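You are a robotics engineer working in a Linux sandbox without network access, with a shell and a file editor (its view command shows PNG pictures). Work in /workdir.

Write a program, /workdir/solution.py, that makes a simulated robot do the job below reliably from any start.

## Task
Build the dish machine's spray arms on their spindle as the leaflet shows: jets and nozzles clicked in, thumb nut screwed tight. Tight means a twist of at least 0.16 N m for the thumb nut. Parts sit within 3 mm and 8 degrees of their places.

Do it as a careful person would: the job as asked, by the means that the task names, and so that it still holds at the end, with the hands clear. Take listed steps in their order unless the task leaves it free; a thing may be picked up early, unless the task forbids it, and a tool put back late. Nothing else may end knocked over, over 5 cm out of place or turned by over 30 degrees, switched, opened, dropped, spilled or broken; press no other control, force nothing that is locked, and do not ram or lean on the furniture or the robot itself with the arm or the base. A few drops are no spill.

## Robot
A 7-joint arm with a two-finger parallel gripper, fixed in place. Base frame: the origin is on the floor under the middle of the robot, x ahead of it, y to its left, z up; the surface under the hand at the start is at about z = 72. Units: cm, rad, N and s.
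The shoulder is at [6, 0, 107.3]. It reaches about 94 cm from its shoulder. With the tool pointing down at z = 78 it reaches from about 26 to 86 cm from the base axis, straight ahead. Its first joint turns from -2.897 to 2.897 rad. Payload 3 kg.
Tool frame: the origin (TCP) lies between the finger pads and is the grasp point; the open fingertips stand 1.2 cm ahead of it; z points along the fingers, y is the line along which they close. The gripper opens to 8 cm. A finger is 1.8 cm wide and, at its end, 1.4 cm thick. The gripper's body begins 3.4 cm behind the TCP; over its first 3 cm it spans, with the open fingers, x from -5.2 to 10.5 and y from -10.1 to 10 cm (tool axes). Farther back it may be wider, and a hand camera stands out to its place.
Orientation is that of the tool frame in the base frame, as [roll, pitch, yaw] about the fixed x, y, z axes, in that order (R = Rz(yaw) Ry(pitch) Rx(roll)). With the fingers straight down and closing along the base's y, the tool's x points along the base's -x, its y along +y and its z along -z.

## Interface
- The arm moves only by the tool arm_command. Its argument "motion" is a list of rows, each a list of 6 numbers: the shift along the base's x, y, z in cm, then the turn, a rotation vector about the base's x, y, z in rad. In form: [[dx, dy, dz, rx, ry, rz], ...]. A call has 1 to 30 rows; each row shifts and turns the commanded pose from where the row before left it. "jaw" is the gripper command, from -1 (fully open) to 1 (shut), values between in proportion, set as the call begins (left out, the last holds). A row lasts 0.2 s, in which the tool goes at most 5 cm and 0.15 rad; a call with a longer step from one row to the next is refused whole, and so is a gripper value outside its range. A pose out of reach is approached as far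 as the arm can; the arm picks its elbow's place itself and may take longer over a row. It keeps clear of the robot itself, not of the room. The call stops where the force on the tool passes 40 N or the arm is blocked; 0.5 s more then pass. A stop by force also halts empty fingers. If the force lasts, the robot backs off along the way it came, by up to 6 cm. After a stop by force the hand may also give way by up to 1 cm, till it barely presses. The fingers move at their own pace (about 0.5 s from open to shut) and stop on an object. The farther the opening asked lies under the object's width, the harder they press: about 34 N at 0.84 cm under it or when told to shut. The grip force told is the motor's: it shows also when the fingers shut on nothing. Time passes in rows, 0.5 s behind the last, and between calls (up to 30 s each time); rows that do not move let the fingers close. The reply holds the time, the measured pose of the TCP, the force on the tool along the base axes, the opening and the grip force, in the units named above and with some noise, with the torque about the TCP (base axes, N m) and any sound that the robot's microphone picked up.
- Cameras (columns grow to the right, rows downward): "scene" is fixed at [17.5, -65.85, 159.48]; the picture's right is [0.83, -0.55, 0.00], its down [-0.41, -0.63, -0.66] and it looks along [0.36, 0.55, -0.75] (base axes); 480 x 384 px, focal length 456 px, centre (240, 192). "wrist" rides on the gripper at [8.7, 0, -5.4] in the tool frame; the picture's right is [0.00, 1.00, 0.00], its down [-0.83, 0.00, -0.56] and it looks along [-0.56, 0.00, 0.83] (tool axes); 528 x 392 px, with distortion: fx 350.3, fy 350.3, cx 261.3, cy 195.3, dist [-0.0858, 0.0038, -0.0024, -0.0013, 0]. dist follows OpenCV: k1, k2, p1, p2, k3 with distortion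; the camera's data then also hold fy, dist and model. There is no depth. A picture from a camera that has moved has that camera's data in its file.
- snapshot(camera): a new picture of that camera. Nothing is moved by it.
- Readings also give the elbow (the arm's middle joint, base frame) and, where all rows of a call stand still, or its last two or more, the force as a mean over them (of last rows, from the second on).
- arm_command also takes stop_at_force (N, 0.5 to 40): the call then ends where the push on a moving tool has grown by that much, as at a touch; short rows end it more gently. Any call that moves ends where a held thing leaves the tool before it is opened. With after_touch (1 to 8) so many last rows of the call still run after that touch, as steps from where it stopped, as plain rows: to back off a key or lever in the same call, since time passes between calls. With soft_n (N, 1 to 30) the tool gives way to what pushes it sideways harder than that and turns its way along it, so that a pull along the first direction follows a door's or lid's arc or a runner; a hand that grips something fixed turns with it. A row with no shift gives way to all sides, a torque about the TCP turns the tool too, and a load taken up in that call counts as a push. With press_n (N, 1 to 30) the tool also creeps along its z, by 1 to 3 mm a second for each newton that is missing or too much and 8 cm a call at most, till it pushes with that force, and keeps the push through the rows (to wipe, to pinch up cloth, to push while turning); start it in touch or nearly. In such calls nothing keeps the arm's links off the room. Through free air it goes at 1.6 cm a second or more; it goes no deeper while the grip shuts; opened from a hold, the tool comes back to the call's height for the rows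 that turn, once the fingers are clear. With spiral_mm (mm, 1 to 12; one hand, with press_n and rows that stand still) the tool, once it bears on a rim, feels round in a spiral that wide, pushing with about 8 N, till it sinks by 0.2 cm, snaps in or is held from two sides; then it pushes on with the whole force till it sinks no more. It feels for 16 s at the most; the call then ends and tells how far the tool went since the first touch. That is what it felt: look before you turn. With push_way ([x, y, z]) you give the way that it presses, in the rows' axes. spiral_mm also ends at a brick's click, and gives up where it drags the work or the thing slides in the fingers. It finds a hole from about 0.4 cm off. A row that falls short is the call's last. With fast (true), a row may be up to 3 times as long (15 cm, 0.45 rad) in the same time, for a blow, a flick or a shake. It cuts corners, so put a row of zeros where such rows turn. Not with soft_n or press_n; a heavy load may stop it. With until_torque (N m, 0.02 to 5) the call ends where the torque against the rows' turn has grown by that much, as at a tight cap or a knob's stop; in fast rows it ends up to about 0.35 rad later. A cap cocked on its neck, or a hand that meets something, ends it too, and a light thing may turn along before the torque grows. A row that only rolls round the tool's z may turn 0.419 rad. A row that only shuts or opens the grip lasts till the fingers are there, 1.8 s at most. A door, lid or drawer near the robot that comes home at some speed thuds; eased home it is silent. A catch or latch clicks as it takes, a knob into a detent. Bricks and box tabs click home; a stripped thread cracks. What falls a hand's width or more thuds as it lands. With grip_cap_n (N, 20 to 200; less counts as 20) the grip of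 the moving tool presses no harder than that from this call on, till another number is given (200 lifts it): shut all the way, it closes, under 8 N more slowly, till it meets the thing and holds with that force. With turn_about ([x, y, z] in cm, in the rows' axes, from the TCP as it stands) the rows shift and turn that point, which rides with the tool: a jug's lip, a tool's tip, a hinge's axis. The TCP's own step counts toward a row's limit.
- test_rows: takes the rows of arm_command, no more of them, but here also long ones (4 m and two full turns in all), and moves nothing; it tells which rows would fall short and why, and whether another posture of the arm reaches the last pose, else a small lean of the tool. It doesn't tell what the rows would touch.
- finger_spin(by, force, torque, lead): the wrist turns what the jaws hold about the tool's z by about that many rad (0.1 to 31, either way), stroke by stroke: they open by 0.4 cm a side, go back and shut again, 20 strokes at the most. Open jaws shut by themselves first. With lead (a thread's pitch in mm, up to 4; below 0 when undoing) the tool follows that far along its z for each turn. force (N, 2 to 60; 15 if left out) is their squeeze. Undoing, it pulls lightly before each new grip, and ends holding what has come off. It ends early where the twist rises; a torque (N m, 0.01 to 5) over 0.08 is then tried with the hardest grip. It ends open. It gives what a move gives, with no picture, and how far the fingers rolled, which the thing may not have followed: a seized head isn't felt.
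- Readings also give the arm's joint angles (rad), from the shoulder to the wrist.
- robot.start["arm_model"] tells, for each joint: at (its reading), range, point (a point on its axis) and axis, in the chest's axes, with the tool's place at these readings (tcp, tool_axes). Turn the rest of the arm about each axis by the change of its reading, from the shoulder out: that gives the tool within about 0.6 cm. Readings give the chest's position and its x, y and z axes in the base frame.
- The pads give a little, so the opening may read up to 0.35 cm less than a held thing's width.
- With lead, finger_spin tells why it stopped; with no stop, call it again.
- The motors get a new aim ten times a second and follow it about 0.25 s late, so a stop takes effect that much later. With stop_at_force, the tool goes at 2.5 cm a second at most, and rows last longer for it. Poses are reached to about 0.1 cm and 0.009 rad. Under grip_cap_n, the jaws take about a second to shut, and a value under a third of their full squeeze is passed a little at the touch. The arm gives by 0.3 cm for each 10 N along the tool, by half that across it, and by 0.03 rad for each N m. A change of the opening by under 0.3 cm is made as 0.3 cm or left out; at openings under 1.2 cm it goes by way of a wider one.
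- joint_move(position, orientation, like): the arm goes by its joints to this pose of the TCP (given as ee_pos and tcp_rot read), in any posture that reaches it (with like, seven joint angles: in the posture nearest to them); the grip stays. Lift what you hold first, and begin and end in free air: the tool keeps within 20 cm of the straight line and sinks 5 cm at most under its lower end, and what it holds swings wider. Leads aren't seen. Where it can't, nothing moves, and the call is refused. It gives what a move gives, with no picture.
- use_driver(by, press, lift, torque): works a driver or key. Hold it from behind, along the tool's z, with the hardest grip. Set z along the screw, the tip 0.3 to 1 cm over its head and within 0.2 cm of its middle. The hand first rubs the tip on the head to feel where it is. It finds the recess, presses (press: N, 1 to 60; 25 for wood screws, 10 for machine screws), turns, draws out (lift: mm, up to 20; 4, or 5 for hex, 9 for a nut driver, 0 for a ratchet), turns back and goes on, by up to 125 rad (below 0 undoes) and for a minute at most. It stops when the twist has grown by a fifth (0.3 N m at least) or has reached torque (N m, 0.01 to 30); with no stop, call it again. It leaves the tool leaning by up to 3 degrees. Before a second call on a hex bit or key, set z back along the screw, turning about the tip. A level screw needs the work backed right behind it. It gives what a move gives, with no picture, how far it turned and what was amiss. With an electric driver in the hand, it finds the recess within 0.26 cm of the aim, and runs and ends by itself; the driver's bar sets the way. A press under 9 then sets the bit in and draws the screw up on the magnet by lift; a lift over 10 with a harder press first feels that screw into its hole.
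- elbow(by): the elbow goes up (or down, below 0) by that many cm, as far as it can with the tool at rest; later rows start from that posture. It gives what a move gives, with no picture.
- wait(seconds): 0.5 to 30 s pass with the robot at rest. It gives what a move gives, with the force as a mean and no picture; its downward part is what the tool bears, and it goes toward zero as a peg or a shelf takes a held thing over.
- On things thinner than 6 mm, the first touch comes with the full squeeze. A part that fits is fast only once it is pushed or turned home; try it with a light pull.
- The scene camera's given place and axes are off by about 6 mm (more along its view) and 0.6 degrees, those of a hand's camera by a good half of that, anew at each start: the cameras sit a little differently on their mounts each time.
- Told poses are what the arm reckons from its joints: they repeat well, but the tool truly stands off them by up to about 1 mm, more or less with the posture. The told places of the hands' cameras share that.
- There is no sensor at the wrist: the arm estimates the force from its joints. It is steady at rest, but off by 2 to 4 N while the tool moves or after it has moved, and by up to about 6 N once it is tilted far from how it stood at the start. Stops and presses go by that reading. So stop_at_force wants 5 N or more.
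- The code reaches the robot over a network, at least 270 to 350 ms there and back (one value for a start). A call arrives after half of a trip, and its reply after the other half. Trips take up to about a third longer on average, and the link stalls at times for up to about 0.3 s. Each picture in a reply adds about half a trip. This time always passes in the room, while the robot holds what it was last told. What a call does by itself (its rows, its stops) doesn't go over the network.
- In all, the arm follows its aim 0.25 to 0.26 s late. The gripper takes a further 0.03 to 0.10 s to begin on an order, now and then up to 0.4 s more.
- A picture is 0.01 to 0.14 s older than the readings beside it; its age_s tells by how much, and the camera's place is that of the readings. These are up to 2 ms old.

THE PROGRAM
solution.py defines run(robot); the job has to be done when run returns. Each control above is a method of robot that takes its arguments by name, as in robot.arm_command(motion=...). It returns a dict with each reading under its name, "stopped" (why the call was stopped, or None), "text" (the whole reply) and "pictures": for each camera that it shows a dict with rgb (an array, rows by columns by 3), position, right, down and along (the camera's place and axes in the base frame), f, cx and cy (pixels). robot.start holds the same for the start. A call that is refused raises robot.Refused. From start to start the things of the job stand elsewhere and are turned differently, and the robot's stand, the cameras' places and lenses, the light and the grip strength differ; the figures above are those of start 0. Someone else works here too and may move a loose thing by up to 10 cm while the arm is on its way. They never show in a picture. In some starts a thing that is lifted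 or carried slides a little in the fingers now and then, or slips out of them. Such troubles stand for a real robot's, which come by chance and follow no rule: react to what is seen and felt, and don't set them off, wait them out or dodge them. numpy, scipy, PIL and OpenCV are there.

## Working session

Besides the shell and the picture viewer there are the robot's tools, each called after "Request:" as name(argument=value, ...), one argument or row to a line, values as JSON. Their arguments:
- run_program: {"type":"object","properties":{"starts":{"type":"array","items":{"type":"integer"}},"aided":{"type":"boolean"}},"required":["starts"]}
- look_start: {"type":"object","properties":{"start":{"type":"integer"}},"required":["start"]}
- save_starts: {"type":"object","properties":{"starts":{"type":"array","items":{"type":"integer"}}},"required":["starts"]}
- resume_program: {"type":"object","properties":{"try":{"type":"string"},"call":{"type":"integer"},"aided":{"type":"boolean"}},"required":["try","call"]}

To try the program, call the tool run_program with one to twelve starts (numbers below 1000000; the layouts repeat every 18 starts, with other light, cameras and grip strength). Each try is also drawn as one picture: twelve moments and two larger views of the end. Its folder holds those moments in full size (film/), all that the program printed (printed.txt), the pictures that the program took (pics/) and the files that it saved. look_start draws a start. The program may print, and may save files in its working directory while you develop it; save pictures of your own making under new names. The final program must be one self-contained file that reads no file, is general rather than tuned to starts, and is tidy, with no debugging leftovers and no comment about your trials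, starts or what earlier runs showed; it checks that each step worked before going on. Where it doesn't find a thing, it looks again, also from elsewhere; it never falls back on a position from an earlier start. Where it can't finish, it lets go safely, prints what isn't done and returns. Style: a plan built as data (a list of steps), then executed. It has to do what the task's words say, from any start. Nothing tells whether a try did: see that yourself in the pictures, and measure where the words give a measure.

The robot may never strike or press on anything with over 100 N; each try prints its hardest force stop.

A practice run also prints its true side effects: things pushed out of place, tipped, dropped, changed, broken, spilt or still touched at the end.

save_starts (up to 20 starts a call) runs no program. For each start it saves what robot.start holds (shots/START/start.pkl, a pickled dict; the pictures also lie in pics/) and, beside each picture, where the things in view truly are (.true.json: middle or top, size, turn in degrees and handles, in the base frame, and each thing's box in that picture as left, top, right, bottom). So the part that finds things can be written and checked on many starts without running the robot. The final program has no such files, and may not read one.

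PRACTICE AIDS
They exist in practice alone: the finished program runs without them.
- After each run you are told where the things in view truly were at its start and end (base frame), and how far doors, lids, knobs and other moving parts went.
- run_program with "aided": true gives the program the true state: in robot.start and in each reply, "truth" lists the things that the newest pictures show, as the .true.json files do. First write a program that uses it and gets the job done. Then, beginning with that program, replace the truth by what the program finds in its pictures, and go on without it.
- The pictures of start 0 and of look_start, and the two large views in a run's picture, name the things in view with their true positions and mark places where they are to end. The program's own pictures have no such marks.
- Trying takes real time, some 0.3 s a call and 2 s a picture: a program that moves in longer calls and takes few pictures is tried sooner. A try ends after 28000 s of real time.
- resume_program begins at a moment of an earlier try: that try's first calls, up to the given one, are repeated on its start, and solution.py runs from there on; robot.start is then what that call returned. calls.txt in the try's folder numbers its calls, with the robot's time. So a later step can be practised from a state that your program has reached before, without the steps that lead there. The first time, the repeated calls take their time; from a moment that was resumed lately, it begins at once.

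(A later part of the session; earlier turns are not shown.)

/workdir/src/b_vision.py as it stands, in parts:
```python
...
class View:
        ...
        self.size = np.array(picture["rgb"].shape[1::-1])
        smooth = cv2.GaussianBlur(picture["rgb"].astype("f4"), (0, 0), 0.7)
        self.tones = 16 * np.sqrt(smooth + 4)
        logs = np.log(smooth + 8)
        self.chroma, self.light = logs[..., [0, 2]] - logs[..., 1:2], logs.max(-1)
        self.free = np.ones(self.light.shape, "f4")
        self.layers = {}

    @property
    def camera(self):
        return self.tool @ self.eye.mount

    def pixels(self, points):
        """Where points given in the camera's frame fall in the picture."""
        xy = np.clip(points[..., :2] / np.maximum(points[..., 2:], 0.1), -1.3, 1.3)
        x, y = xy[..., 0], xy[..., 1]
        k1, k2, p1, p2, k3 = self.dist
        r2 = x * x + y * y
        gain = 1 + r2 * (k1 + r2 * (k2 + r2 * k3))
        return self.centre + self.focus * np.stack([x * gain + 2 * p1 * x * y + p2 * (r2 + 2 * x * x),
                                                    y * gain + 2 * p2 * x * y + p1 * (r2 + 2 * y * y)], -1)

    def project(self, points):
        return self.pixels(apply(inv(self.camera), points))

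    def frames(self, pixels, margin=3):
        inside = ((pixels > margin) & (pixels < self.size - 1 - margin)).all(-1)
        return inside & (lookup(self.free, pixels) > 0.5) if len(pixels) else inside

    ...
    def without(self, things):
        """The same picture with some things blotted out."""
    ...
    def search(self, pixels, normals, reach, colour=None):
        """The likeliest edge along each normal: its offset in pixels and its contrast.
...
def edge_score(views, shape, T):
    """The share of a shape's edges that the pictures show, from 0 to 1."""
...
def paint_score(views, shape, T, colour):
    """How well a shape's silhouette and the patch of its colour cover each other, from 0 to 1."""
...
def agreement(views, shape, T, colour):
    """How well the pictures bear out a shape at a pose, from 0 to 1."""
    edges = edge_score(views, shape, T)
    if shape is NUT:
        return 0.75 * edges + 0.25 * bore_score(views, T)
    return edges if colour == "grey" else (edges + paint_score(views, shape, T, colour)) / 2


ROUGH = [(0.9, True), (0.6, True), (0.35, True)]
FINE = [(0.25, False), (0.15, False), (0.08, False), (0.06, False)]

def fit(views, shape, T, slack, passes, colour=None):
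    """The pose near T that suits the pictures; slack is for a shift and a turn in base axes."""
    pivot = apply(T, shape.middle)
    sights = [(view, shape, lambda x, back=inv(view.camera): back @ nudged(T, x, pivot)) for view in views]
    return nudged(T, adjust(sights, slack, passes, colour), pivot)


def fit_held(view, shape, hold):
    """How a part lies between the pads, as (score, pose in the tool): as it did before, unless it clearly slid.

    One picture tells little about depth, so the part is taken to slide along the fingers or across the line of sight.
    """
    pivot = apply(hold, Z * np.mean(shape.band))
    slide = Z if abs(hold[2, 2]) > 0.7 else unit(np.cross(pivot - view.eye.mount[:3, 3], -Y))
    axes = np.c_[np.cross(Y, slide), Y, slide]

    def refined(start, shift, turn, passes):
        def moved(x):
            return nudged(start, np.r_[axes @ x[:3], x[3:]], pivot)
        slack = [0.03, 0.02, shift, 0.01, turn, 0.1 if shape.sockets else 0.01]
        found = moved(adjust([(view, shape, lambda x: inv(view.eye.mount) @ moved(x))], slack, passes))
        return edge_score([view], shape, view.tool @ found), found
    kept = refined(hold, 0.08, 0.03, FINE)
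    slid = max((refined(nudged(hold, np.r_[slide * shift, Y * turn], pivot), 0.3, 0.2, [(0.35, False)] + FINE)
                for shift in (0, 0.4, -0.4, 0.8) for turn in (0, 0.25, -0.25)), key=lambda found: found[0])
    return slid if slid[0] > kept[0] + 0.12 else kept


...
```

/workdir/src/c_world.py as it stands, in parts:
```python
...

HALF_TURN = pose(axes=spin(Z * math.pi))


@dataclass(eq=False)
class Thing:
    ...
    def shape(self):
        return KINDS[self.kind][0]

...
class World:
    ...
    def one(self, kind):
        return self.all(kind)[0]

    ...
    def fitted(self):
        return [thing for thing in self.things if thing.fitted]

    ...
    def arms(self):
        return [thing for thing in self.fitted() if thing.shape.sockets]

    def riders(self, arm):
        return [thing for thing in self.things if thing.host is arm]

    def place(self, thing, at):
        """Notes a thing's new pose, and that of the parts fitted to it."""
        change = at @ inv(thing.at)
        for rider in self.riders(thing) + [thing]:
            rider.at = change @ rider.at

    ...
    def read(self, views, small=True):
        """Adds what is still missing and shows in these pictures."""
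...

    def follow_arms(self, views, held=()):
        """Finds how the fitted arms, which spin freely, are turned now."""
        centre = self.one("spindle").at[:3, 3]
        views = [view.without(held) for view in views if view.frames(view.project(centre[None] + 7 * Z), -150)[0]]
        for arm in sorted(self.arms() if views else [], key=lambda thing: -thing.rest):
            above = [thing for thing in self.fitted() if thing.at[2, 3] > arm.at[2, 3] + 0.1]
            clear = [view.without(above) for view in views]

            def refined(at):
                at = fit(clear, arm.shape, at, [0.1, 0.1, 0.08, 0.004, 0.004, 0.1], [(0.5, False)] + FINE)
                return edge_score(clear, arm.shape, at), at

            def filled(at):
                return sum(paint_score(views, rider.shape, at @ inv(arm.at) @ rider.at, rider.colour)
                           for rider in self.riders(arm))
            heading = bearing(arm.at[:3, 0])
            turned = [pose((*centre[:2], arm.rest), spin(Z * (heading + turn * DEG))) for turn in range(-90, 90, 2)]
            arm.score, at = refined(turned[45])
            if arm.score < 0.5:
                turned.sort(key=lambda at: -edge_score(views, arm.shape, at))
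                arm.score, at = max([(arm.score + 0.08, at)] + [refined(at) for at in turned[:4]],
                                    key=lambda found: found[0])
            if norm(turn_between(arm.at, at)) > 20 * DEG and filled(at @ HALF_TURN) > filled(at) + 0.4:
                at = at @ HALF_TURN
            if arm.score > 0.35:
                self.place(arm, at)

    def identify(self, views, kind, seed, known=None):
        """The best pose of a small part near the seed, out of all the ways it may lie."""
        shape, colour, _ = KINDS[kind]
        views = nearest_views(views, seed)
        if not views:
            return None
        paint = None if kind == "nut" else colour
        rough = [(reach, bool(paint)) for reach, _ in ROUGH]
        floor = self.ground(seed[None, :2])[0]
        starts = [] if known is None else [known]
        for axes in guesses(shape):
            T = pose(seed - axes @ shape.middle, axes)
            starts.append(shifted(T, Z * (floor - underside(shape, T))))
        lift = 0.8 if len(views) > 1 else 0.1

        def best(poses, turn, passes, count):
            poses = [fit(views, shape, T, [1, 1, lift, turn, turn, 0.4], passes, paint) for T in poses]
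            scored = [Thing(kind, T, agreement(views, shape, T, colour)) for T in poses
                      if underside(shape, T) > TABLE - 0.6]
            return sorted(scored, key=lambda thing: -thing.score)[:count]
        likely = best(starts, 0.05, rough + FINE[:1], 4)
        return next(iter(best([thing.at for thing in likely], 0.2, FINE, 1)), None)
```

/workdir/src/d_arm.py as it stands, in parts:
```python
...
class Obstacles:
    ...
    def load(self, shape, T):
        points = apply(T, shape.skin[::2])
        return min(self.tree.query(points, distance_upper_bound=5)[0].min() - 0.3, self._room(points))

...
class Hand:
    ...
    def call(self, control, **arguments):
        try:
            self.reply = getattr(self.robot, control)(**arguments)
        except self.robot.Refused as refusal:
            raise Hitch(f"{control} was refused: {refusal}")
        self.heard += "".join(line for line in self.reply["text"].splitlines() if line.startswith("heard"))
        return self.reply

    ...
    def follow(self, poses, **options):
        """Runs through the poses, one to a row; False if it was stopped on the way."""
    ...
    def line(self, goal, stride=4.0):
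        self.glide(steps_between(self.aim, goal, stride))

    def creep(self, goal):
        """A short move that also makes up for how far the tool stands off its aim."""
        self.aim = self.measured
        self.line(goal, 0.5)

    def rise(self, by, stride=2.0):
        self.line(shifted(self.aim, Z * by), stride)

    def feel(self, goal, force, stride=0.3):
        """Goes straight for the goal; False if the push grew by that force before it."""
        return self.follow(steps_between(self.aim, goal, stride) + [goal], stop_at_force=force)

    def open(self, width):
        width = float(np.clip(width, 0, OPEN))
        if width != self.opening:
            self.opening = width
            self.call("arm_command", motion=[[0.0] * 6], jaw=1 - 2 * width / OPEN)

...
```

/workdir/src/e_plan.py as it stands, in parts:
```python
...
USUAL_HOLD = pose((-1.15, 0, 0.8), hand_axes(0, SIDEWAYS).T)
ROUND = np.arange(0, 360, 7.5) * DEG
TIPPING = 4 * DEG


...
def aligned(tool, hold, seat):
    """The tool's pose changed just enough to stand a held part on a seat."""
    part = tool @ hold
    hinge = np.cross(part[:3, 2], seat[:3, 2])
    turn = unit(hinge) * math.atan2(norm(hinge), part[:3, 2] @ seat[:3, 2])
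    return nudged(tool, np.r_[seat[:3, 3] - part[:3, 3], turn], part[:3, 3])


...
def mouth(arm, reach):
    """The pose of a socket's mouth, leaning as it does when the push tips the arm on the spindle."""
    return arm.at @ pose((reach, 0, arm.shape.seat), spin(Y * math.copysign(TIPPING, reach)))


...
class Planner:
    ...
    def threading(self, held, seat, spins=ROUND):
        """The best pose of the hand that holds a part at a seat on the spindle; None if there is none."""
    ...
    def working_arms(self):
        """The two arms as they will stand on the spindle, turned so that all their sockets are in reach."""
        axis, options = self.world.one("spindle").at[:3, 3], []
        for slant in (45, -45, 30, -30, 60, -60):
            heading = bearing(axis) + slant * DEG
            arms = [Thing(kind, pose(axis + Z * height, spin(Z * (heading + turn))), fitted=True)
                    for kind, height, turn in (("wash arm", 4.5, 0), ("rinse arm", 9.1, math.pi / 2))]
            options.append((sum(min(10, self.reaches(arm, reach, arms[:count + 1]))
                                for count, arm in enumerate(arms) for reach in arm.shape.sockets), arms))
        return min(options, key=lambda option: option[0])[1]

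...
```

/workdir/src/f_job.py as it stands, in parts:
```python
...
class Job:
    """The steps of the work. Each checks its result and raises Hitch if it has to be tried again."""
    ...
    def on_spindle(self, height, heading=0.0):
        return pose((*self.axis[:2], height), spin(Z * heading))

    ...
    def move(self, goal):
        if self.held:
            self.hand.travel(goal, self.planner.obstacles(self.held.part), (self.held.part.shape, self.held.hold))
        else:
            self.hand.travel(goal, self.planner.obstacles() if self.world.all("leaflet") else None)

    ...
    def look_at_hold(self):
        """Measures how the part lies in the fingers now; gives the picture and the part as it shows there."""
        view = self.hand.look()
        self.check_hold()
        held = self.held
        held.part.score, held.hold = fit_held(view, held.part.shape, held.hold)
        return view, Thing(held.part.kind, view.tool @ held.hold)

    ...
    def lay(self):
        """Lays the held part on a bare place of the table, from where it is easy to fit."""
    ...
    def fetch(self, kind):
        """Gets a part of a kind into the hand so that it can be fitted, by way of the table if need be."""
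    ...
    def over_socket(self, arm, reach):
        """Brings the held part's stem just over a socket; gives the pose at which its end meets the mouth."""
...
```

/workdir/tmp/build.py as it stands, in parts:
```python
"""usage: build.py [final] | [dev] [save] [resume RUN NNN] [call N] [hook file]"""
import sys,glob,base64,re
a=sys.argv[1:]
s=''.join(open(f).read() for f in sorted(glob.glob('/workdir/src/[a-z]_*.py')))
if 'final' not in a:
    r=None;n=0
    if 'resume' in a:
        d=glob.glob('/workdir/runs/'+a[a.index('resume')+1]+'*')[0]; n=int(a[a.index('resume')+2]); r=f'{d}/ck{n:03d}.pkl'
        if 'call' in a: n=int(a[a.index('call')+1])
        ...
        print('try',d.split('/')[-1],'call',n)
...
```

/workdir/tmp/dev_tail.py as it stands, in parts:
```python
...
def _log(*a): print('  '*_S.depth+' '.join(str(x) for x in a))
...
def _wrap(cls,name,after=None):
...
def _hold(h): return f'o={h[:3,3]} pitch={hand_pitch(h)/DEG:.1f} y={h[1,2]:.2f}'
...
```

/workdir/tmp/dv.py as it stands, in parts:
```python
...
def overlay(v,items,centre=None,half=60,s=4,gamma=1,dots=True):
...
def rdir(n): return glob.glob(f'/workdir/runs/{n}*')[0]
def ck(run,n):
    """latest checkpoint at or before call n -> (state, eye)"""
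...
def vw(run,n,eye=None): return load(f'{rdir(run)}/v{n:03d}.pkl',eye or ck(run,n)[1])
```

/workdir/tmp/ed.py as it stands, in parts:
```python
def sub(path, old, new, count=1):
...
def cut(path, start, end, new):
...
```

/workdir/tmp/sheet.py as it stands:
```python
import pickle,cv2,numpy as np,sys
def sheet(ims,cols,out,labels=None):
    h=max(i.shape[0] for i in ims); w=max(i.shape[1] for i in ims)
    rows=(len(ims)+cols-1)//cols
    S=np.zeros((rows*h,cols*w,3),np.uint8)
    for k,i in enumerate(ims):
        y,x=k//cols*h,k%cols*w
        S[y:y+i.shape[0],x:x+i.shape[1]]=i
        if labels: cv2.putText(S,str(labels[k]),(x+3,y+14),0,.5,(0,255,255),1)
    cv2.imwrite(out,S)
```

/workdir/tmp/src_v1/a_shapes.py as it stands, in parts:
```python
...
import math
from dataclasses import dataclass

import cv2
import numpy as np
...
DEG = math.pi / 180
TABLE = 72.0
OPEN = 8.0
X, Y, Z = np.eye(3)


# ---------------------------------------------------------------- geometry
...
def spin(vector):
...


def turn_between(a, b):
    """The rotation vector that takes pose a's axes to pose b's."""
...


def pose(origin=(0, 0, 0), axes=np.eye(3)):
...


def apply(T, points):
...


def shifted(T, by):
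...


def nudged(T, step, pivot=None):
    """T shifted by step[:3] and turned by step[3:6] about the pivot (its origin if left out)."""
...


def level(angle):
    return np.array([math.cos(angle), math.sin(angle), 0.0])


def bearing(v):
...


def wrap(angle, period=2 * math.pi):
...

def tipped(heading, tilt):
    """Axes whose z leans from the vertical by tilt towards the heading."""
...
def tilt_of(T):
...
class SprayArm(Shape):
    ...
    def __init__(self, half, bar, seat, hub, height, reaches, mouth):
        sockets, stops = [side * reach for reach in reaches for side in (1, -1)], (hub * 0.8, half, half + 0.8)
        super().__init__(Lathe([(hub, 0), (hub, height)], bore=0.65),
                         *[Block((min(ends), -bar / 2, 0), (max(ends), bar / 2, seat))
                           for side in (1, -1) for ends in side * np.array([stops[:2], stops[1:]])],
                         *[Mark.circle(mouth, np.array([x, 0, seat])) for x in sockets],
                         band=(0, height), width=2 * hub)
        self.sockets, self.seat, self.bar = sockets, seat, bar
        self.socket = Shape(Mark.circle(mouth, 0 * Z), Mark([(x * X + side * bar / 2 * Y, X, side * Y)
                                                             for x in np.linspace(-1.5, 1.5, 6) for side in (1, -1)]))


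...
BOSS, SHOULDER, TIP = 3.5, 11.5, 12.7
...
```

```bash
cd /workdir && cat > tmp/oc.py <<'E'
import re,sys,glob
for d in sys.argv[1:]:
  for dd in sorted(glob.glob('runs/'+d+'*')):
    cur=None;out=[]
    for l in open(dd+'/log.txt'):
        m=re.search(r'> plug (.*)',l)
        if m: kind=m[1]
        m=re.search(r'= look_at_hold o=(\[.*?\]) pitch=(\S+)',l)
        if m: hold=m[1]+m[2]
        m=re.search(r'= over_socket.*pitch=(\S+).*rel=(\S+)',l)
        if m: cur=[dd[5:],kind,'rel',m[2],hold]; out.append(cur); continue
        if cur is not None:
            m=re.search(r"stop_at_force': np\.\w+\((\S+?)\).*p=\[.*, (\S+)\] F=",l)
            if m and float(m[1])>8: cur.append(f"{m[1]}:{m[2]}"+('S' if 'snap' in l else ''))
            elif 'snap' in l and 'snapshot' not in l: cur.append('S')
            if '=====' in l or '> take' in l: cur=None
    for o in out: print(' '.join(o)[:170].replace('  ',' '))
E
python tmp/oc.py 017 019 020 021 022 023
```

```text
017_start21 blue jet 6.5 rel 84 [-1.05 -0.  0.93]-74.8 13:79.46 20:79.29S
017_start21 blue jet -6.5 rel -83 [-1.16 -0.01 0.96]-74.9 13:79.6 20:79.49S
017_start21 red jet -12.5 rel -50 [-1.07 -0.  0.91]-75.3 13:79.17 20:79.01S
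017_start21 red jet 12.5 rel -0 [-1.03 -0.01 0.81]-75.1 13:78.91S
017_start21 nozzle 5.5 rel 76 [-1.03 -0.  0.68]-86.3 13:83.68 20:83.13S
017_start21 nozzle -5.5 rel 77 [-1.06 -0.01 0.68]-85.7 13:83.77 20:83.25S
017_start21 nozzle -11.0 rel 0 [-1.08 -0.  0.66]-85.3 13:83.67 20:82.66S
017_start21 nozzle 11.0 rel 50 [-1.03 -0.  0.75]-85.5 13:83.6 20:82.99 28:82.97
017_start21 nozzle 11.0 rel 49 [-0.9 -0.  1.01]-70.2 13:83.19 20:82.75 28:82.74
017_start21 nozzle 11.0 rel 49 [-0.89 -0.01 1. ]-70.4 13:83.53
017_start21 nozzle 11.0 rel 41 [-0.88 -0.01 0.99]-70.5 13:83.14 20:82.7 28:82.69
017_start21 nozzle 11.0 rel 57 [-0.99 -0.  0.69]-85.8 13:83.22 20:82.53S
017_start26 blue jet 6.5 rel -77 [-1.05 0.  0.74]-79.5 13:79.25S
017_start26 blue jet -6.5 rel 84 [-1.11 -0.01 0.91]-74.5 13:79.53 20:79.41S
017_start26 red jet -12.5 rel 0 [-1.07 -0.01 1.12]-85.1 13:78.94 20:78.53S
017_start26 red jet 12.5 rel -71 [-1.03 -0.  1.05]-77.5 13:79.14 20:78.89S
017_start26 nozzle 5.5 rel -82 [-1.03 -0.01 0.95]-75.5 13:84.02 20:83.36S
017_start26 nozzle -5.5 rel 76 [-1.06 -0.  0.71]-84.4 13:84.09
017_start26 nozzle -5.5 rel 76 [-1.04 -0.  0.71]-84.0 13:84.09 20:83.25
017_start26 nozzle -5.5 rel 76 [-1.12 -0.  0.68]-84.3 13:84.08
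017_start26 nozzle -5.5 rel 76 [-1.11 -0.  0.67]-84.3 13:83.92 20:83.31 28:83.31
017_start26 nozzle -5.5 rel 67 [-0.95 -0.01 0.93]-82.9 13:83.8 20:83.23
017_start26 nozzle -5.5 rel 69 [-1.07 -0.  0.62]-84.3 13:83.85 20:83.23 28:83.23
017_start32 blue jet 6.5 rel 77 [-1.08 -0.01 0.78]-75.0 13:79.41 20:79.23S
017_start32 blue jet -6.5 rel 83 [-1.08 -0.01 0.99]-75.2 13:79.49 20:79.35S
017_start32 red jet -12.5 rel 58 [-1.07 -0.01 0.63]-80.2 13:78.93 20:78.75S
017_start32 red jet 12.5 rel 49 [-1.11 -0.  0.94]-75.1 13:79.09 20:78.8S
017_start32 nozzle 5.5 rel 76 [-1.02 -0.01 0.71]-85.7 13:83.64 20:83.18S
017_start32 nozzle -5.5 rel -69 [-1.  -0.01 0.72]-85.8 13:83.76 20:83.57 28:83.1
017_start32 nozzle -5.5 rel -69 [-1.  -0.01 0.69]-86.0 13:82.52
017_start32 nozzle -5.5 rel -69 [-1.09 -0.01 0.68]-86.5 13:82.55
017_start32 nozzle -5.5 rel -69 [-1.05 -0.01 0.72]-85.8 13:82.49
019_start26 nozzle -5.5 rel 76 [-0.96 -0.  0.73]-84.5 14:84.92 20:84.66 26:83.45 34:83.45
019_start26 nozzle -11.0 rel 49 [-1.01 -0.01 0.71]-84.9 14:83.1 20:83.09 26:83.08 34:83.08
019_start26 nozzle 11.0 rel 3 [-1.03 -0.  0.74]-84.8 14:83.12 20:83.11 26:83.1 34:83.1
022_start26 nozzle -5.5 rel 7 [-1.14 -0.  0.73]-84.2
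022_start26 nozzle -5.5 rel 0 [-1.04 -0.01 0.81]-92.4
022_start26 nozzle -5.5 rel 0 [-1.03 -0.01 0.82]-91.3
022_start26 nozzle -5.5 rel 0 [-1.02 -0.01 0.83]-90.3
022_start26 nozzle -5.5 rel 0 [-0.98 -0.01 0.95]-82.5
022_start26 nozzle -5.5 rel 0 [-0.93 -0.01 1. ]-82.6
022_start26 nozzle -5.5 rel 0 [-0.93 -0.  0.99]-81.0
022_start26 nozzle -5.5 rel 0 [-0.91 -0.01 1.02]-79.0
022_start26 nozzle -5.5 rel 0 [-0.89 -0.01 1.02]-78.5
022_start26 nozzle -5.5 rel 0 [-1.07 -0.  0.74]-84.6
022_start26 nozzle -5.5 rel 0 [-1.04 -0.01 0.76]-85.4
022_start26 nozzle -5.5 rel 0 [-1.02 -0.01 0.76]-86.3
022_start26 nozzle -5.5 rel 0 [-1.  -0.01 0.77]-85.5
022_start26 nozzle -5.5 rel 7 [-0.96 -0.01 0.84]-80.4
022_start26 nozzle -5.5 rel 0 [-0.93 -0.01 0.75]-92.5
022_start26 nozzle -5.5 rel 0 [-0.91 -0.01 0.74]-92.4
022_start26 nozzle -5.5 rel -0 [-0.9 -0.01 0.74]-92.3
022_start26 nozzle -5.5 rel 0 [-0.89 -0.01 0.77]-89.7
022_start26 nozzle -5.5 rel 0 [-0.89 -0.  0.79]-87.0
022_start26 nozzle -5.5 rel 0 [-1.01 -0.  0.65]-84.3
022_start26 nozzle -5.5 rel 0 [-1.07 -0.  0.73]-84.7
022_start26 nozzle -5.5 rel 7 [-1.05 -0.  0.74]-83.7
022_start26 nozzle -5.5 rel 7 [-1.02 -0.01 0.76]-83.2
022_start26 nozzle -5.5 rel 28 [-1.  -0.  0.76]-83.0
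022_start26 nozzle -5.5 rel 35 [-0.96 -0.  0.82]-77.6
022_start26 nozzle -5.5 rel 35 [-0.94 0.  0.82]-79.5
022_start26 nozzle -5.5 rel 36 [-0.93 -0.  0.81]-77.8
022_start26 nozzle -5.5 rel 35 [-0.91 -0.  0.83]-75.4
022_start26 nozzle -5.5 rel -35 [-0.98 -0.01 0.65]-84.7
022_start26 nozzle -5.5 rel -34 [-1.04 -0.01 0.99]-75.1
022_start26 nozzle -5.5 rel -27 [-0.97 -0.01 1.07]-76.0
022_start26 nozzle -5.5 rel -41 [-0.85 -0.01 1.29]-64.3
022_start26 nozzle -5.5 rel -41 [-0.86 -0.01 1.26]-64.3
022_start26 nozzle -5.5 rel -40 [-0.83 -0.02 1.29]-64.8
022_start26 nozzle -5.5 rel -33 [-0.77 -0.02 1.38]-65.2
022_start26 nozzle -5.5 rel -34 [-0.79 -0.02 1.34]-63.3
022_start26 nozzle -5.5 rel -34 [-0.77 -0.02 1.34]-63.0
022_start26 nozzle -5.5 rel -33 [-0.76 -0.02 1.33]-62.7
022_start26 nozzle -5.5 rel -34 [-0.75 -0.01 1.33]-61.3
022_start26 nozzle -5.5 rel 36 [-0.88 -0.01 0.7 ]-84.7
023_start26 nozzle -5.5 rel 76 [-1.  -0.01 0.69]-84.6 13:84.08 17:83.27
023_start26 nozzle -5.5 rel 77 [-1.03 -0.  0.62]-84.5 13:83.86 17:83.63 14:85.51 20:85.47 26:85.45 34:85.44
023_start26 nozzle -11.0 rel 49 [-0.99 -0.  0.72]-85.4 13:83.27 17:82.74S
023_start26 nozzle 11.0 rel 0 [-0.99 -0.  0.66]-83.8 13:83.68
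023_start26 nozzle 11.0 rel 1 [-1.02 -0.  0.72]-84.9 13:83.47 17:82.71 14:85.01 20:84.99 26:85.0 34:84.61
```

```bash
cd /workdir && ls tmp/*.py; cat tmp/hk3.py | head -50; grep -h "TRUTH" runs/022_start26/log.txt | sed 's/^ *//' | cut -c1-120 | head -60; grep -m2 -h "force on the tool" runs/023_start26/calls.txt | cut -c1-600
```

```text
tmp/a1.py
tmp/build.py
tmp/c1.py
tmp/c2.py
tmp/c3.py
tmp/c4.py
tmp/c5.py
tmp/crop.py
tmp/cs.py
tmp/cs2.py
tmp/d1.py
tmp/d2.py
tmp/d3.py
tmp/d4.py
tmp/dev_tail.py
tmp/dv.py
tmp/ed.py
tmp/h1.py
tmp/hg.py
tmp/hk1.py
tmp/hk2.py
tmp/hk3.py
tmp/k1.py
tmp/k2.py
tmp/kin.py
tmp/lf.py
tmp/lib0.py
tmp/lib1.py
tmp/m1.py
tmp/m2.py
tmp/m3.py
tmp/mc.py
tmp/oc.py
tmp/p1.py
tmp/p2.py
tmp/pics.py
tmp/px.py
tmp/raw.py
tmp/sheet.py
tmp/show.py
tmp/t1.py
tmp/tab.py
tmp/tr.py
tmp/undef.py
tmp/v0.py
def _st(self):
    self.hand.look(); p=self.hand.measured[:3,3]
    n=min([x for x in _S.truth if x['name']=='rinse nozzle'],key=lambda x:norm(p-x['centre']))
    a=[x for x in _S.truth if x['name']=='rinse arm'][0]
    y=a['yaw']*DEG; v=np.array(n['centre'])-a['centre']
    return f"z{n['centre'][2]} t{n['tilt']} a{a['tilt']} y{a['yaw']:.0f} r{abs(v@level(y)):.1f}"
def plug(self,kind,reach):
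    hand, world = self.hand, self.world
    arm = world.one(HOSTS[kind])
    for reach,off,how in TESTS:
        self.misses=0
        held=self.fetch(kind); part=held.part; stem=-part.shape.low[2]
        tool=self.over_socket(arm,reach)
        rad,tan=arm.at[:3,0]*np.sign(reach),arm.at[:3,1]*np.sign(reach)
        tool=shifted(tool,off[0]*rad+off[1]*tan); hand.creep(shifted(tool,Z*.25)); hand.aim=hand.measured
        out=[_st(self)]; sink=TIPPING*abs(reach)
        goal=shifted(tool,-Z*(stem+sink+.6))
        if how=='steps':
            for d in np.arange(0,sink+.45,.15):
                hand.follow([shifted(tool,-Z*d)]*2); out.append(_st(self))
        if how=='wiggle':
            way=[shifted(tool,-Z*d+.2*rad*math.sin(k*math.pi/3)+.1*tan*math.sin(k*math.pi/7)) for k,d in enumerate(np.linspace(-.1,sink+.15,25))]
            hand.follow(way,stop_at_force=8); out.append(_st(self))
        hand.feel(goal,6,.5 if how=='fast' else .1); out.append(_st(self))
        _log('TEST',reach,off,how,f'D={(tool-hand.measured)[2,3]-sink:.2f}',' | '.join(out))
        hand.aim=hand.measured
        hand.line(shifted(hand.aim,Z*(tool[2,3]+1-hand.aim[2,3])),.15)
    raise SystemError
OFFS=[(0,0),(0,.15),(0,-.15),(.15,0),(-.15,0)]
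TESTS=[(11,o,h) for h in ('steps','slow','fast','wiggle') for o in OFFS]
Job.plug=plug; _wrap(Job,'plug')
```

```bash
cd /workdir && cat > tmp/hk4.py <<'E'
def _st(self,tag):
    hand=self.hand; F=hand.reply['contact_force'][2]; g=hand.reply['grasp_force']; m=hand.measured; 
    _log('TRUTH',tag,f"z={m[2,3]:.2f} lag={m[2,3]-hand.aim[2,3]:.2f} F={F} grip={g} gap={hand.gap}",(hand.reply['stopped'] or '')[:150])
def plug(self,kind,reach):
    hand, world = self.hand, self.world
    for test in range(3):
        held=self.fetch(kind); part=held.part
        seat=self.on_spindle(TABLE+TIP+.79)
        tool=self.planner.threading(held,seat)
        self.move(shifted(tool,Z*2)); self.look_at_hold()
        tool=aligned(tool,held.hold,seat); hand.line(shifted(tool,Z*.3)); hand.creep(shifted(tool,Z*.2)); hand.aim=hand.measured
        hand.call('wait',seconds=.5); _st(self,f'free {_hold(held.hold)} z0={tool[2,3]:.2f}')
        if test==0:
            for d in (0,.1,.2,.3,.4,.5,.6):
                hand.follow([shifted(tool,-Z*d)]*3); _st(self,f'd={d}')
                hand.call('wait',seconds=2); _st(self,'  wait')
        else:
            for f in (15,20,25,30) if test==1 else (30,):
                hand.feel(shifted(tool,-Z*.8),f,.5); _st(self,f'fast {f}')
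                hand.aim=hand.measured; hand.line(shifted(hand.aim,Z*.3)); self.look_at_hold(); _log('TRUTH',_hold(held.hold))
                hand.aim=hand.measured
        hand.aim=hand.measured; hand.rise(2); self.look_at_hold(); _log('TRUTH',_hold(held.hold))
        self.lay()
    raise SystemError
Job.plug=plug; _wrap(Job,'plug')
E
python tmp/build.py save resume 017_start26 273 hook tmp/hk4.py
```

```text
try 017_start26 call 272
2171 lines
```

Request:
resume_program(
  try="017_start26",
  call=272,
  aided=true,
)

```text
start 26: the program ran to its end; ended at 812 s after 104 calls; force stops 0; side effects: none; picture: runs/024_start26/film.png
truly, at the start (base frame, cm): arm bearing middle [49.8, 19.1, 72.5], turned 116.0 degrees; wash arm middle [62.7, 5.8, 73.2], turned -170.0 degrees; arm spacer middle [71.7, 15.9, 73.1], turned -65.0 degrees; rinse arm middle [44.5, -27.8, 73.0], turned 64.0 degrees; thrust washer middle [65.3, -31.0, 74.8], turned -90.0 degrees; red jet middle [51.4, 36.7, 73.0], turned 42.0 degrees; blue jet middle [64.4, 38.8, 73.0], turned 125.0 degrees; blue jet middle [76.4, 20.6, 73.0], turned 175.0 degrees; red jet middle [54.1, -2.5, 73.0], turned 149.0 degrees; rinse nozzle middle [54.8, -7.7, 72.7], turned -125.0 degrees; rinse nozzle middle [70.7, -14.3, 72.7], turned 0.0 degrees; rinse nozzle middle [78.0, -21.4, 72.7], turned -86.0 degrees; rinse nozzle middle [72.7, -33.6, 72.7], turned 71.0 degrees; thumb nut middle [68.4, -39.9, 72.8], turned -30.0 degrees
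truly, at the end (base frame, cm): wash arm middle [66.5, -1.0, 77.7], turned 134.0 degrees; arm spacer middle [66.5, -1.0, 80.0], turned -69.0 degrees; rinse arm middle [66.5, -1.0, 82.1], turned -134.0 degrees; thrust washer middle [65.3, -31.0, 74.8], turned -90.0 degrees; red jet middle [75.1, -9.9, 78.6], turned -127.0 degrees; blue jet middle [61.9, 3.7, 78.6], turned -137.0 degrees; red jet middle [57.8, 8.0, 78.6], turned 149.0 degrees; rinse nozzle middle [47.1, -31.4, 72.8], turned 59.0 degrees; rinse nozzle middle [49.2, -41.1, 72.8], turned -120.0 degrees; rinse nozzle middle [38.5, -50.2, 72.8], turned -150.0 degrees; rinse nozzle middle [62.7, -4.9, 82.9], turned 132.0 degrees; thumb nut middle [68.4, -39.9, 72.8], turned -30.0 degrees; nozzle rack middle [62.5, -27.0, 73.3], turned -90.0 degrees
    return f(job,*a)
  File "solution.py", line 2078, in g
    r=f(self,*a,**k)
  File "solution.py", line 2128, in plug
    raise SystemError
SystemError
```

```bash
cd /workdir && grep -h "TRUTH" runs/024_start26/log.txt | sed 's/^ *//' | cut -c1-250; grep -m3 "stop_at_force': np.int64(15\|stop_at_force': np.int64(30" runs/024_start26/log.txt | cut -c1-500
```

```text
TRUTH free o=[-1.13 -0.    0.71] pitch=-84.4 y=-0.00 z0=86.68 z=87.02 lag=0.00 F=6.3 grip=30.0 gap=1.37 
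TRUTH d=0 z=87.01 lag=0.33 F=15.3 grip=29.8 gap=1.37 
TRUTH   wait z=87.01 lag=0.33 F=15.0 grip=29.7 gap=1.37 
TRUTH d=0.1 z=86.95 lag=0.37 F=16.4 grip=29.4 gap=1.37 
TRUTH   wait z=86.94 lag=0.36 F=16.1 grip=29.9 gap=1.37 
TRUTH d=0.2 z=86.85 lag=0.37 F=17.3 grip=29.7 gap=1.37 
TRUTH   wait z=86.85 lag=0.37 F=17.0 grip=30.5 gap=1.37 
TRUTH d=0.3 z=86.80 lag=0.42 F=17.6 grip=29.6 gap=1.37 
TRUTH   wait z=86.80 lag=0.42 F=17.5 grip=29.9 gap=1.37 
TRUTH d=0.4 z=86.65 lag=0.37 F=17.5 grip=30.1 gap=1.37 
TRUTH   wait z=86.65 lag=0.37 F=17.1 grip=30.2 gap=1.37 
TRUTH d=0.5 z=86.57 lag=0.39 F=16.4 grip=30.3 gap=1.37 
TRUTH   wait z=86.57 lag=0.39 F=16.6 grip=29.9 gap=1.37 
TRUTH d=0.6 z=86.46 lag=0.38 F=17.4 grip=29.8 gap=1.37 
TRUTH   wait z=86.46 lag=0.38 F=17.1 grip=29.8 gap=1.37 
TRUTH o=[-1.01 -0.01  0.93] pitch=-90.5 y=-0.00
TRUTH free o=[-1.13 -0.    0.62] pitch=-84.0 y=-0.00 z0=86.68 z=86.94 lag=0.00 F=8.0 grip=30.0 gap=1.37 
TRUTH fast 15 z=86.44 lag=0.56 F=19.9 grip=30.1 gap=1.37 
TRUTH o=[-0.83 -0.01  1.2 ] pitch=-68.6 y=-0.00
TRUTH fast 20 z=86.43 lag=0.55 F=21.6 grip=30.6 gap=1.37 
TRUTH o=[-0.83 -0.01  1.21] pitch=-68.5 y=-0.00
TRUTH fast 25 z=86.42 lag=0.54 F=18.2 grip=29.5 gap=1.37 
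TRUTH o=[-0.83 -0.01  1.21] pitch=-68.4 y=-0.00
TRUTH fast 30 z=86.40 lag=0.52 F=17.7 grip=30.2 gap=1.37 
TRUTH o=[-0.82 -0.01  1.21] pitch=-68.4 y=-0.00
TRUTH o=[-0.82 -0.01  1.22] pitch=-68.4 y=-0.00
TRUTH free o=[-1.   -0.    0.67] pitch=-84.4 y=-0.00 z0=86.55 z=86.83 lag=0.00 F=6.6 grip=29.6 gap=1.4 
TRUTH fast 30 z=86.35 lag=0.60 F=21.8 grip=29.7 gap=1.4 
TRUTH o=[-0.69 -0.01  1.26] pitch=-68.0 y=-0.00
TRUTH o=[-0.69 -0.01  1.26] pitch=-67.9 y=-0.00
  #326 arm_co {'motion': 4, 'stop_at_force': np.int64(15)} t=727.3 p=[66.71, -1.58, 86.44] F=[-3.1, 3.0, 19.9] gap=1.37   
  #338 arm_co {'motion': 3, 'stop_at_force': np.int64(30)} t=741.7 p=[66.7, -1.5, 86.4] F=[-6.2, 2.4, 17.7] gap=1.37   
  #365 arm_co {'motion': 4, 'stop_at_force': np.int64(30)} t=791.5 p=[66.7, -1.61, 86.35] F=[-5.3, 2.4, 21.8] gap=1.4   
```

```bash
cd /workdir
grep -h "TEST" runs/022_start26/log.txt | sed 's/^ *TEST //' | awk -F'|' '{print $1 "|" $NF}' | cut -c1-110 | tail -42; python - <<'E'
import pickle,glob,numpy as np
f=sorted(glob.glob('/workdir/runs/017_start21/v*.pkl'))[-1]
for t in pickle.load(open(f,'rb'))['truth']: print(t['name'],t['centre'],t['yaw'],t['tilt'])
E
```

```text
11 (0, 0) steps D=0.44 z83.7 t3 a0 y-134 r11.0 | z82.6 t2 a4 y-134 r11.0
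11 (0, 0.15) steps D=0.28 z84.0 t6 a0 y-134 r11.2 | z82.6 t8 a5 y-133 r11.1
11 (0, -0.15) steps D=0.54 z83.9 t6 a0 y-134 r11.1 | z82.4 t8 a4 y-142 r11.1
11 (0.15, 0) steps D=0.51 z84.0 t7 a0 y-142 r11.3 | z82.5 t14 a5 y-142 r11.2
11 (-0.15, 0) steps D=0.36 z83.9 t6 a0 y-142 r11.0 | z82.6 t2 a4 y-142 r11.0
11 (0, 0) slow D=0.00 z84.0 t2 a0 y-142 r11.3 | z82.9 t7 a4 y-140 r11.1
11 (0, 0.15) slow D=0.59 z84.0 t6 a0 y-140 r11.2 | z82.4 t8 a4 y-132 r11.1
11 (0, -0.15) slow D=0.00 z83.9 t6 a0 y-132 r11.1 | z83.0 t6 a4 y-140 r11.0
11 (0.15, 0) slow D=0.29 z83.9 t6 a0 y-140 r11.4 | z82.7 t12 a4 y-140 r11.3
11 (0, 0) steps D=0.21 z83.7 t3 a0 y-127 r11.1 | z82.5 t2 a4 y-126 r11.0
11 (0, 0.15) steps D=0.25 z83.6 t3 a0 y-126 r11.0 | z82.5 t4 a4 y-125 r11.0
11 (0, -0.15) steps D=0.66 z83.7 t5 a1 y-143 r10.7 | z82.0 t5 a4 y-143 r10.6
11 (0.15, 0) steps D=0.70 z83.7 t4 a0 y-143 r11.2 | z82.1 t10 a4 y-154 r10.9
11 (-0.15, 0) steps D=0.33 z83.7 t2 a0 y-154 r11.0 | z82.5 t7 a5 y-154 r10.9
11 (0, 0) slow D=-0.19 z83.7 t4 a0 y-154 r11.1 | z82.9 t4 a4 y-155 r11.1
11 (0, 0.15) slow D=-0.10 z83.8 t5 a0 y-155 r11.1 | z82.9 t5 a4 y-153 r11.0
11 (0, -0.15) slow D=-0.14 z83.8 t5 a0 y-153 r11.3 | z82.9 t9 a5 y-155 r11.2
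11 (0.15, 0) slow D=-0.12 z83.6 t6 a1 y-155 r11.1 | z82.7 t7 a5 y-155 r11.1
11 (-0.15, 0) slow D=-0.02 z83.7 t2 a0 y-154 r10.8 | z82.7 t6 a5 y-155 r10.9
11 (0, 0) steps D=0.55 z83.7 t3 a0 y-155 r11.1 | z82.8 t6 a5 y-149 r11.1
11 (0, 0) steps D=0.78 z83.7 t4 a1 y-149 r11.1 | z81.9 t5 a4 y-162 r10.8
11 (0, 0.15) steps D=0.08 z83.7 t4 a0 y-162 r11.2 | z82.8 t6 a5 y-154 r10.9
11 (0, -0.15) steps D=1.42 z83.8 t5 a4 y-155 r11.1 | z81.5 t5 a0 y-177 r10.3
11 (0.15, 0) steps D=0.33 z83.8 t4 a0 y-177 r11.2 | z82.5 t10 a5 y-178 r11.2
11 (-0.15, 0) steps D=0.35 z83.8 t5 a0 y-178 r11.0 | z82.5 t2 a5 y-178 r11.0
11 (0, 0) slow D=-0.07 z83.8 t2 a0 y-178 r11.2 | z82.9 t6 a4 y178 r11.2
11 (0, 0.15) slow D=0.10 z83.8 t5 a0 y178 r11.2 | z82.7 t6 a5 y178 r11.1
11 (0, -0.15) slow D=-0.20 z83.9 t5 a0 y178 r11.2 | z83.1 t5 a3 y170 r11.0
11 (0, 0) steps D=0.09 z83.8 t4 a0 y170 r11.2 | z82.9 t6 a5 y172 r11.0
11 (0, 0) steps D=0.16 z83.7 t4 a1 y173 r11.2 | z82.8 t5 a5 y175 r11.1
11 (0, 0.15) steps D=0.35 z83.9 t5 a1 y175 r11.2 | z82.7 t11 a5 y176 r11.2
11 (0, -0.15) steps D=-0.02 z83.8 t3 a0 y177 r11.2 | z82.8 t3 a5 y176 r11.0
11 (0.15, 0) steps D=0.12 z83.9 t3 a1 y177 r11.4 | z82.8 t4 a5 y176 r11.2
11 (-0.15, 0) steps D=0.29 z83.9 t4 a1 y176 r11.1 | z82.8 t5 a4 y175 r10.9
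11 (0, 0) slow D=0.33 z84.1 t4 a0 y177 r11.3 | z82.7 t3 a5 y176 r11.0
11 (0, 0.15) slow D=0.20 z84.1 t6 a0 y177 r11.1 | z82.9 t3 a4 y-180 r11.0
11 (0, -0.15) slow D=-0.03 z83.9 t2 a0 y-180 r11.2 | z82.9 t4 a4 y177 r11.1
11 (0.15, 0) slow D=0.12 z83.9 t3 a0 y177 r11.3 | z82.8 t8 a4 y177 r11.1
11 (-0.15, 0) slow D=0.18 z83.9 t9 a0 y177 r10.9 | z82.7 t3 a5 y177 r11.0
11 (0, 0) steps D=0.41 z83.7 t5 a0 y177 r11.2 | z82.4 t6 a5 y177 r11.1
wash arm [61.4, -16.0, 77.7] 91.0 0
arm spacer [61.5, -16.0, 80.0] 56.0 0
rinse arm [61.4, -16.0, 82.1] 179.0 0
thrust washer [61.5, -16.0, 83.3] -53.0 0
red jet [61.6, -28.5, 78.6] -142.0 0
blue jet [61.3, -9.5, 78.6] -179.0 0
blue jet [61.5, -22.5, 78.6] 146.0 0
red jet [61.2, -3.5, 78.6] 114.0 0
rinse nozzle [55.9, -15.9, 82.9] -64.0 1
rinse nozzle [66.9, -16.1, 82.9] 80.0 1
rinse nozzle [72.4, -16.2, 82.9] 31.0 1
rinse nozzle [50.4, -15.8, 82.9] 179.0 0
thumb nut [61.5, -16.0, 84.4] 6.0 0
jet rack [57.5, 10.0, 73.2] -90.0 0
nozzle rack [46.9, -40.8, 73.3] -56.0 0
spray arm leaflet [90.9, -28.7, 85.3] -90.0 0
```

```bash
cd /workdir && cp -r src src_v2 && cat tmp/ed.py && cat > tmp/e1.py <<'E'
exec(open('tmp/ed.py').read())
sub(A,"""        self.sockets, self.seat, self.bar = sockets, seat, bar
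""","""        self.sockets, self.seat, self.bar = sockets, seat, bar
        self.pivot = np.array([hub - 0.5, 0, height / 2])
""")
sub(C,"""HALF_TURN = pose(axes=spin(Z * math.pi))
""","""HALF_TURN = pose(axes=spin(Z * math.pi))
TIPPING = 4 * DEG
""")
sub(E,"TIPPING = 4 * DEG\n","")
sub(C,'''    @property
    def small(self):
        return self.shape.reach < 3
''','''    @property
    def small(self):
        return self.shape.reach < 3

    @property
    def heading(self):
        return bearing(self.at[:3, 0])
''')
sub(C,'''    def place(self, thing, at):''','''    def stance(self, arm, heading, side=0):
        """The pose of a fitted arm: level, or with one end tipped down as far as the play of its hub allows."""
        tip = nudged(np.eye(4), np.r_[0, 0, 0, Y * TIPPING * side], arm.shape.pivot * (side, 1, 1))
        return pose((*self.one("spindle").at[:2, 3], arm.rest), spin(Z * heading)) @ tip

    def place(self, thing, at):''')
cut(C,'''    def follow_arms(self, views, held=()):''','''    def identify(self''','''    def follow_arms(self, views, held=()):
        """Finds how the fitted arms, which spin freely and can tip a little, stand now."""
        centre = self.one("spindle").at[:3, 3]
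        views = [view.without(held) for view in views if view.frames(view.project(centre[None] + 7 * Z), -150)[0]]
        for arm in sorted(self.arms() if views else [], key=lambda thing: -thing.rest):
            above = [thing for thing in self.fitted() if thing.at[2, 3] > arm.at[2, 3] + 0.1]
            clear = [view.without(above) for view in views]

            def refined(headings):
                fits = [fit(clear, arm.shape, self.stance(arm, heading, side), [0.1, 0.1, 0.08, 0.006, 0.006, 0.1],
                            [(0.5, False)] + FINE) for heading in headings for side in (0, 1, -1)]
                return [(edge_score(clear, arm.shape, at) - 0.5 * tilt_of(at), at) for at in fits]

            def filled(at):
                return sum(paint_score(views, rider.shape, at @ inv(arm.at) @ rider.at, rider.colour)
                           for rider in self.riders(arm))
            arm.score, at = max(refined([arm.heading]), key=first)
            if arm.score < 0.5:
                headings = sorted(arm.heading + np.arange(-90, 90, 2) * DEG,
                                  key=lambda heading: -edge_score(views, arm.shape, self.stance(arm, heading)))
                arm.score, at = max([(arm.score + 0.08, at)] + refined(headings[:4]), key=first)
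            if norm(turn_between(arm.at, at)) > 20 * DEG and filled(at @ HALF_TURN) > filled(at) + 0.4:
                at = at @ HALF_TURN
            if arm.score > 0.35:
                self.place(arm, at)

    def follow_stem(self, part, reach, views):
        """Finds how a part stands in a socket: how deep, and leaning which way. False if it isn't there."""
        arm, end = part.host, part.shape.low * Z
        views = [view.without([rider for rider in self.riders(arm) if rider is not part]) for view in views]
        leans = [0 * X] + [level(k * math.pi / 3) * 9 * DEG for k in range(6)]
        stances = [(0.35, lean) for lean in leans] + [(depth, 0 * X) for depth in (0.65, -end[2])]
        found = []
        for depth, lean in stances:
            start = arm.at @ pose((reach, 0, arm.shape.seat - depth), spin(lean)) @ pose(-end)
            at = fit(views, part.shape, start, [0.03, 0.03, 0.1, 0.06, 0.06, 1e-3], ROUGH[2:] + FINE, part.colour,
                     pivot=end)
            found.append((agreement(views, part.shape, at, part.colour), at))
        part.score, at = max(found, key=first)
        if part.score > self.SURE:
            part.at = at
        return part.score > self.SURE

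''')
sub(A,'''def level(angle):''','''def first(items):
    return items[0]


def level(angle):''')
sub(B,'''def fit(views, shape, T, slack, passes, colour=None):
    """The pose near T that suits the pictures; slack is for a shift and a turn in base axes."""
    pivot = apply(T, shape.middle)
''','''def fit(views, shape, T, slack, passes, colour=None, pivot=None):
    """The pose near T that suits the pictures; slack is for a shift and a turn in base axes."""
    pivot = apply(T, shape.middle if pivot is None else pivot)
''')
sub(B,"key=lambda found: found[0])","key=first)")
sub(E,"key=lambda option: option[0])","key=first)")
sub(E,'''    return arm.at @ pose((reach, 0, arm.shape.seat), spin(Y * math.copysign(TIPPING, reach)))''',
'''    return pose(apply(arm.at, np.array([reach, 0, arm.shape.seat])), tipped(arm.heading, math.copysign(TIPPING, reach)))''')
E
python tmp/e1.py; grep -n "\bfirst\b" src/*.py; grep -n "bearing(arm.at\|bearing(ghost" src/*.py
```

```text
def sub(path, old, new, count=1):
    s=open(path).read()
    assert old in s, (path, old)
    open(path,'w').write(s.replace(old,new,count))
def cut(path, start, end, new):
    s=open(path).read(); i=s.index(start); j=s.index(end,i) if end else len(s)
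    open(path,'w').write(s[:i]+new+s[j:])
A,B,C,D,E,F=['/workdir/src/'+n for n in ('a_shapes.py','b_vision.py','c_world.py','d_arm.py','e_plan.py','f_job.py')]
src/a_shapes.py:60:def first(items):
src/b_vision.py:292:                for shift in (0, 0.4, -0.4, 0.8) for turn in (0, 0.25, -0.25)), key=first)
src/c_world.py:65:        """Places where the image is highest, best first."""
src/c_world.py:90:    """The pictures that show a small thing at this point whole, nearest first."""
src/c_world.py:268:            arm.score, at = max(refined([arm.heading]), key=first)
src/c_world.py:272:                arm.score, at = max([(arm.score + 0.08, at)] + refined(headings[:4]), key=first)
src/c_world.py:290:        part.score, at = max(found, key=first)
src/d_arm.py:175:        for first in range(0, len(poses), 30):
src/d_arm.py:176:            batch = poses[first:first + 30]
src/d_arm.py:236:        first = self.chain.approach(a[None], self.joints[None], 10)[0]
src/d_arm.py:238:        poses = self.chain.forward(first + shares * (last - first))[0]
src/e_plan.py:36:    The square ones come first. The others hold less well and only serve to move the part.
src/e_plan.py:43:        first = unit(np.cross(axes[:, 2], Z if abs(axes[2, 2]) < 0.999 else X))
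src/e_plan.py:44:        ways = [spin(axes[:, 2] * turn * DEG) @ first for turn in range(0, 360, 15)]
src/e_plan.py:195:        for first in range(0, len(options), 600):
src/e_plan.py:196:            some = options[first:first + 600]
src/e_plan.py:246:        return min(options, key=first)[1]
src/f_job.py:280:        """Turns the fitted arms, the lower one first, till they stand at these headings."""
src/f_job.py:490:    ("first blue jet in an inner socket", Job.plug, "blue jet", 6.5),
src/f_job.py:492:    ("first red jet in an outer socket", Job.plug, "red jet", -12.5),
src/f_job.py:496:    ("first nozzle in the rinse arm", Job.plug, "nozzle", 5.5),
src/f_job.py:151:        settings = itertools.product(*[[bearing(arm.at[:3, 0]), *(across + np.array([0, 25, -25, 50, -50]) * DEG)]
src/f_job.py:284:            turns = [(arm, wrap(heading - bearing(arm.at[:3, 0]), math.pi)) for arm, heading in zip(arms, headings)]
src/f_job.py:355:        tool = self.over_tip((0, math.pi), bearing(ghosts[0].at[:3, 0])) if ghosts else self.over_tip()
src/f_job.py:389:            self.set_arms([bearing(ghost.at[:3, 0]) for ghost in self.ghosts], 4 * DEG)
```

```bash
cd /workdir && export OMP_NUM_THREADS=1 OPENBLAS_NUM_THREADS=1 && python - <<'E'
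exec(open('tmp/ed.py').read())
sub(A,'''def first(items):
    return items[0]


''','')
sub(A,"from dataclasses import dataclass\n","from dataclasses import dataclass\nfrom operator import itemgetter\n")
sub(A,"X, Y, Z = np.eye(3)\n","X, Y, Z = np.eye(3)\nFIRST = itemgetter(0)\n")
for f in (B,C,E): sub(f,"key=first","key=FIRST",9)
sub(F,"bearing(arm.at[:3, 0])","arm.heading",9)
sub(F,"bearing(ghosts[0].at[:3, 0])","ghosts[0].heading")
sub(F,"bearing(ghost.at[:3, 0])","ghost.heading")
E
cat > tmp/t2.py <<'E'
exec(open('/workdir/tmp/dv.py').read())
run=sys.argv[1]
st,eye=ck('017_start26',273); w=st['world']; arm=w.one('rinse arm')
L=open(rdir(run)+'/log.txt').read()
res=[]
for f in sorted(glob.glob(rdir(run)+'/v*.pkl'))[::int(sys.argv[2])]:
    v=load(f,eye); T=v.d['truth']; a=[x for x in T if x['name']=='rinse arm']
    if not a: continue
    a=a[0]; p=v.tool[:3,3]
    if not(v.gap<2 and 82<p[2]<84.2 and norm((p-a['centre'])[:2])<13): continue
    n=min([x for x in T if x['name']=='rinse nozzle'],key=lambda x:norm(p-x['centre']))
    w.place(arm,w.stance(arm,a['yaw']*DEG+np.random.choice([0,0,.1,-.1])))
    t=time.time(); w.follow_arms([v],[Thing('nozzle',v.tool@USUAL_HOLD)])
    r=np.array(n['centre'])-a['centre']; y=a['yaw']*DEG
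    res.append((wrap(arm.heading-y,math.pi)/DEG*abs(r@level(y))*DEG,tilt_of(arm.at)/DEG-a['tilt'],arm.score))
    if abs(res[-1][0])>.25 or abs(res[-1][1])>1.6: print(f[-7:-4],f"r={r@level(y):.1f} tan={r@level(y+math.pi/2):.2f} tilt={a['tilt']}",np.array(res[-1]),f'{time.time()-t:.1f}s')
res=np.array(res); print(len(res),res.mean(0),res.std(0),res[:,2].min())
E
python tmp/t2.py 023 1; python tmp/t2.py 022 9
```

```text
320 r=-5.6 tan=0.03 tilt=4 [0.702 0.038 0.533] 0.7s
322 r=-5.5 tan=0.05 tilt=4 [ 0.164 -3.89   0.435] 0.7s
15 [ 0.037 -0.727  0.522] [0.189 0.935 0.038] 0.4345947846933765/workdir/tmp/t2.py:17: RuntimeWarning: Mean of empty slice.
  res=np.array(res); print(len(res),res.mean(0),res.std(0),res[:,2].min())
numpy/_core/_methods.py:144: RuntimeWarning: invalid value encountered in scalar divide
  ret = ret.dtype.type(ret / rcount)
numpy/_core/_methods.py:222: RuntimeWarning: Degrees of freedom <= 0 for slice
  ret = _var(a, axis=axis, dtype=dtype, out=out, ddof=ddof,
numpy/_core/_methods.py:180: RuntimeWarning: invalid value encountered in divide
  arrmean = um.true_divide(arrmean, div, out=arrmean,
numpy/_core/_methods.py:214: RuntimeWarning: invalid value encountered in scalar divide
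  ret = ret.dtype.type(ret / rcount)
Traceback (most recent call last):
  File "/workdir/tmp/t2.py", line 17, in <module>
    res=np.array(res); print(len(res),res.mean(0),res.std(0),res[:,2].min())
                                                             ~~~^^^^^
IndexError: too many indices for array: array is 1-dimensional, but 2 were indexed
```

```bash
cd /workdir && export OMP_NUM_THREADS=1 OPENBLAS_NUM_THREADS=1 && for r in 017_start26 019 020 021; do ls runs/$r*/v*.pkl 2>/dev/null | wc -l; done; cat > tmp/t3.py <<'E'
exec(open('/workdir/tmp/dv.py').read())
st,eye=ck('017_start26',273); w=st['world']; arm=w.one('rinse arm')
ims=[]
for n in (320,322,381,444,330,455):
    v=vw('023',n,eye); T=v.d['truth']; a=[x for x in T if x['name']=='rinse arm'][0]
    w.place(arm,w.stance(arm,a['yaw']*DEG))
    w.follow_arms([v],[Thing('nozzle',v.tool@USUAL_HOLD)] if v.gap<2 else [])
    print(n,arm.heading/DEG,a['yaw'],tilt_of(arm.at)/DEG,a['tilt'],arm.score)
    ims.append(overlay(v,[(arm.shape,arm.at)],centre=np.array([264,196]),half=(264,196),s=1))
cv2.imwrite('tmp/a.png',np.vstack([np.hstack(ims[:3]),np.hstack(ims[3:])]))
E
python tmp/t3.py
```

```text
112
57
0
0
320 -133.87021984415892 -134.0 4.041066364778997 4 0.528901210517059
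322 -133.35385344345207 -133.0 4.053646697213265 4 0.5094513513588355
381 -130.66499342578368 -131.0 4.062696134389539 5 0.569960509029972
444 -135.37535998598594 -135.0 4.278747560780144 5 0.5347438087595598
330 -131.97427910293112 -132.0 0.00372234715837686 0 0.5632340302314425
455 -135.35803323296753 -135.0 0.06915631517866613 0 0.5850559649520064
```

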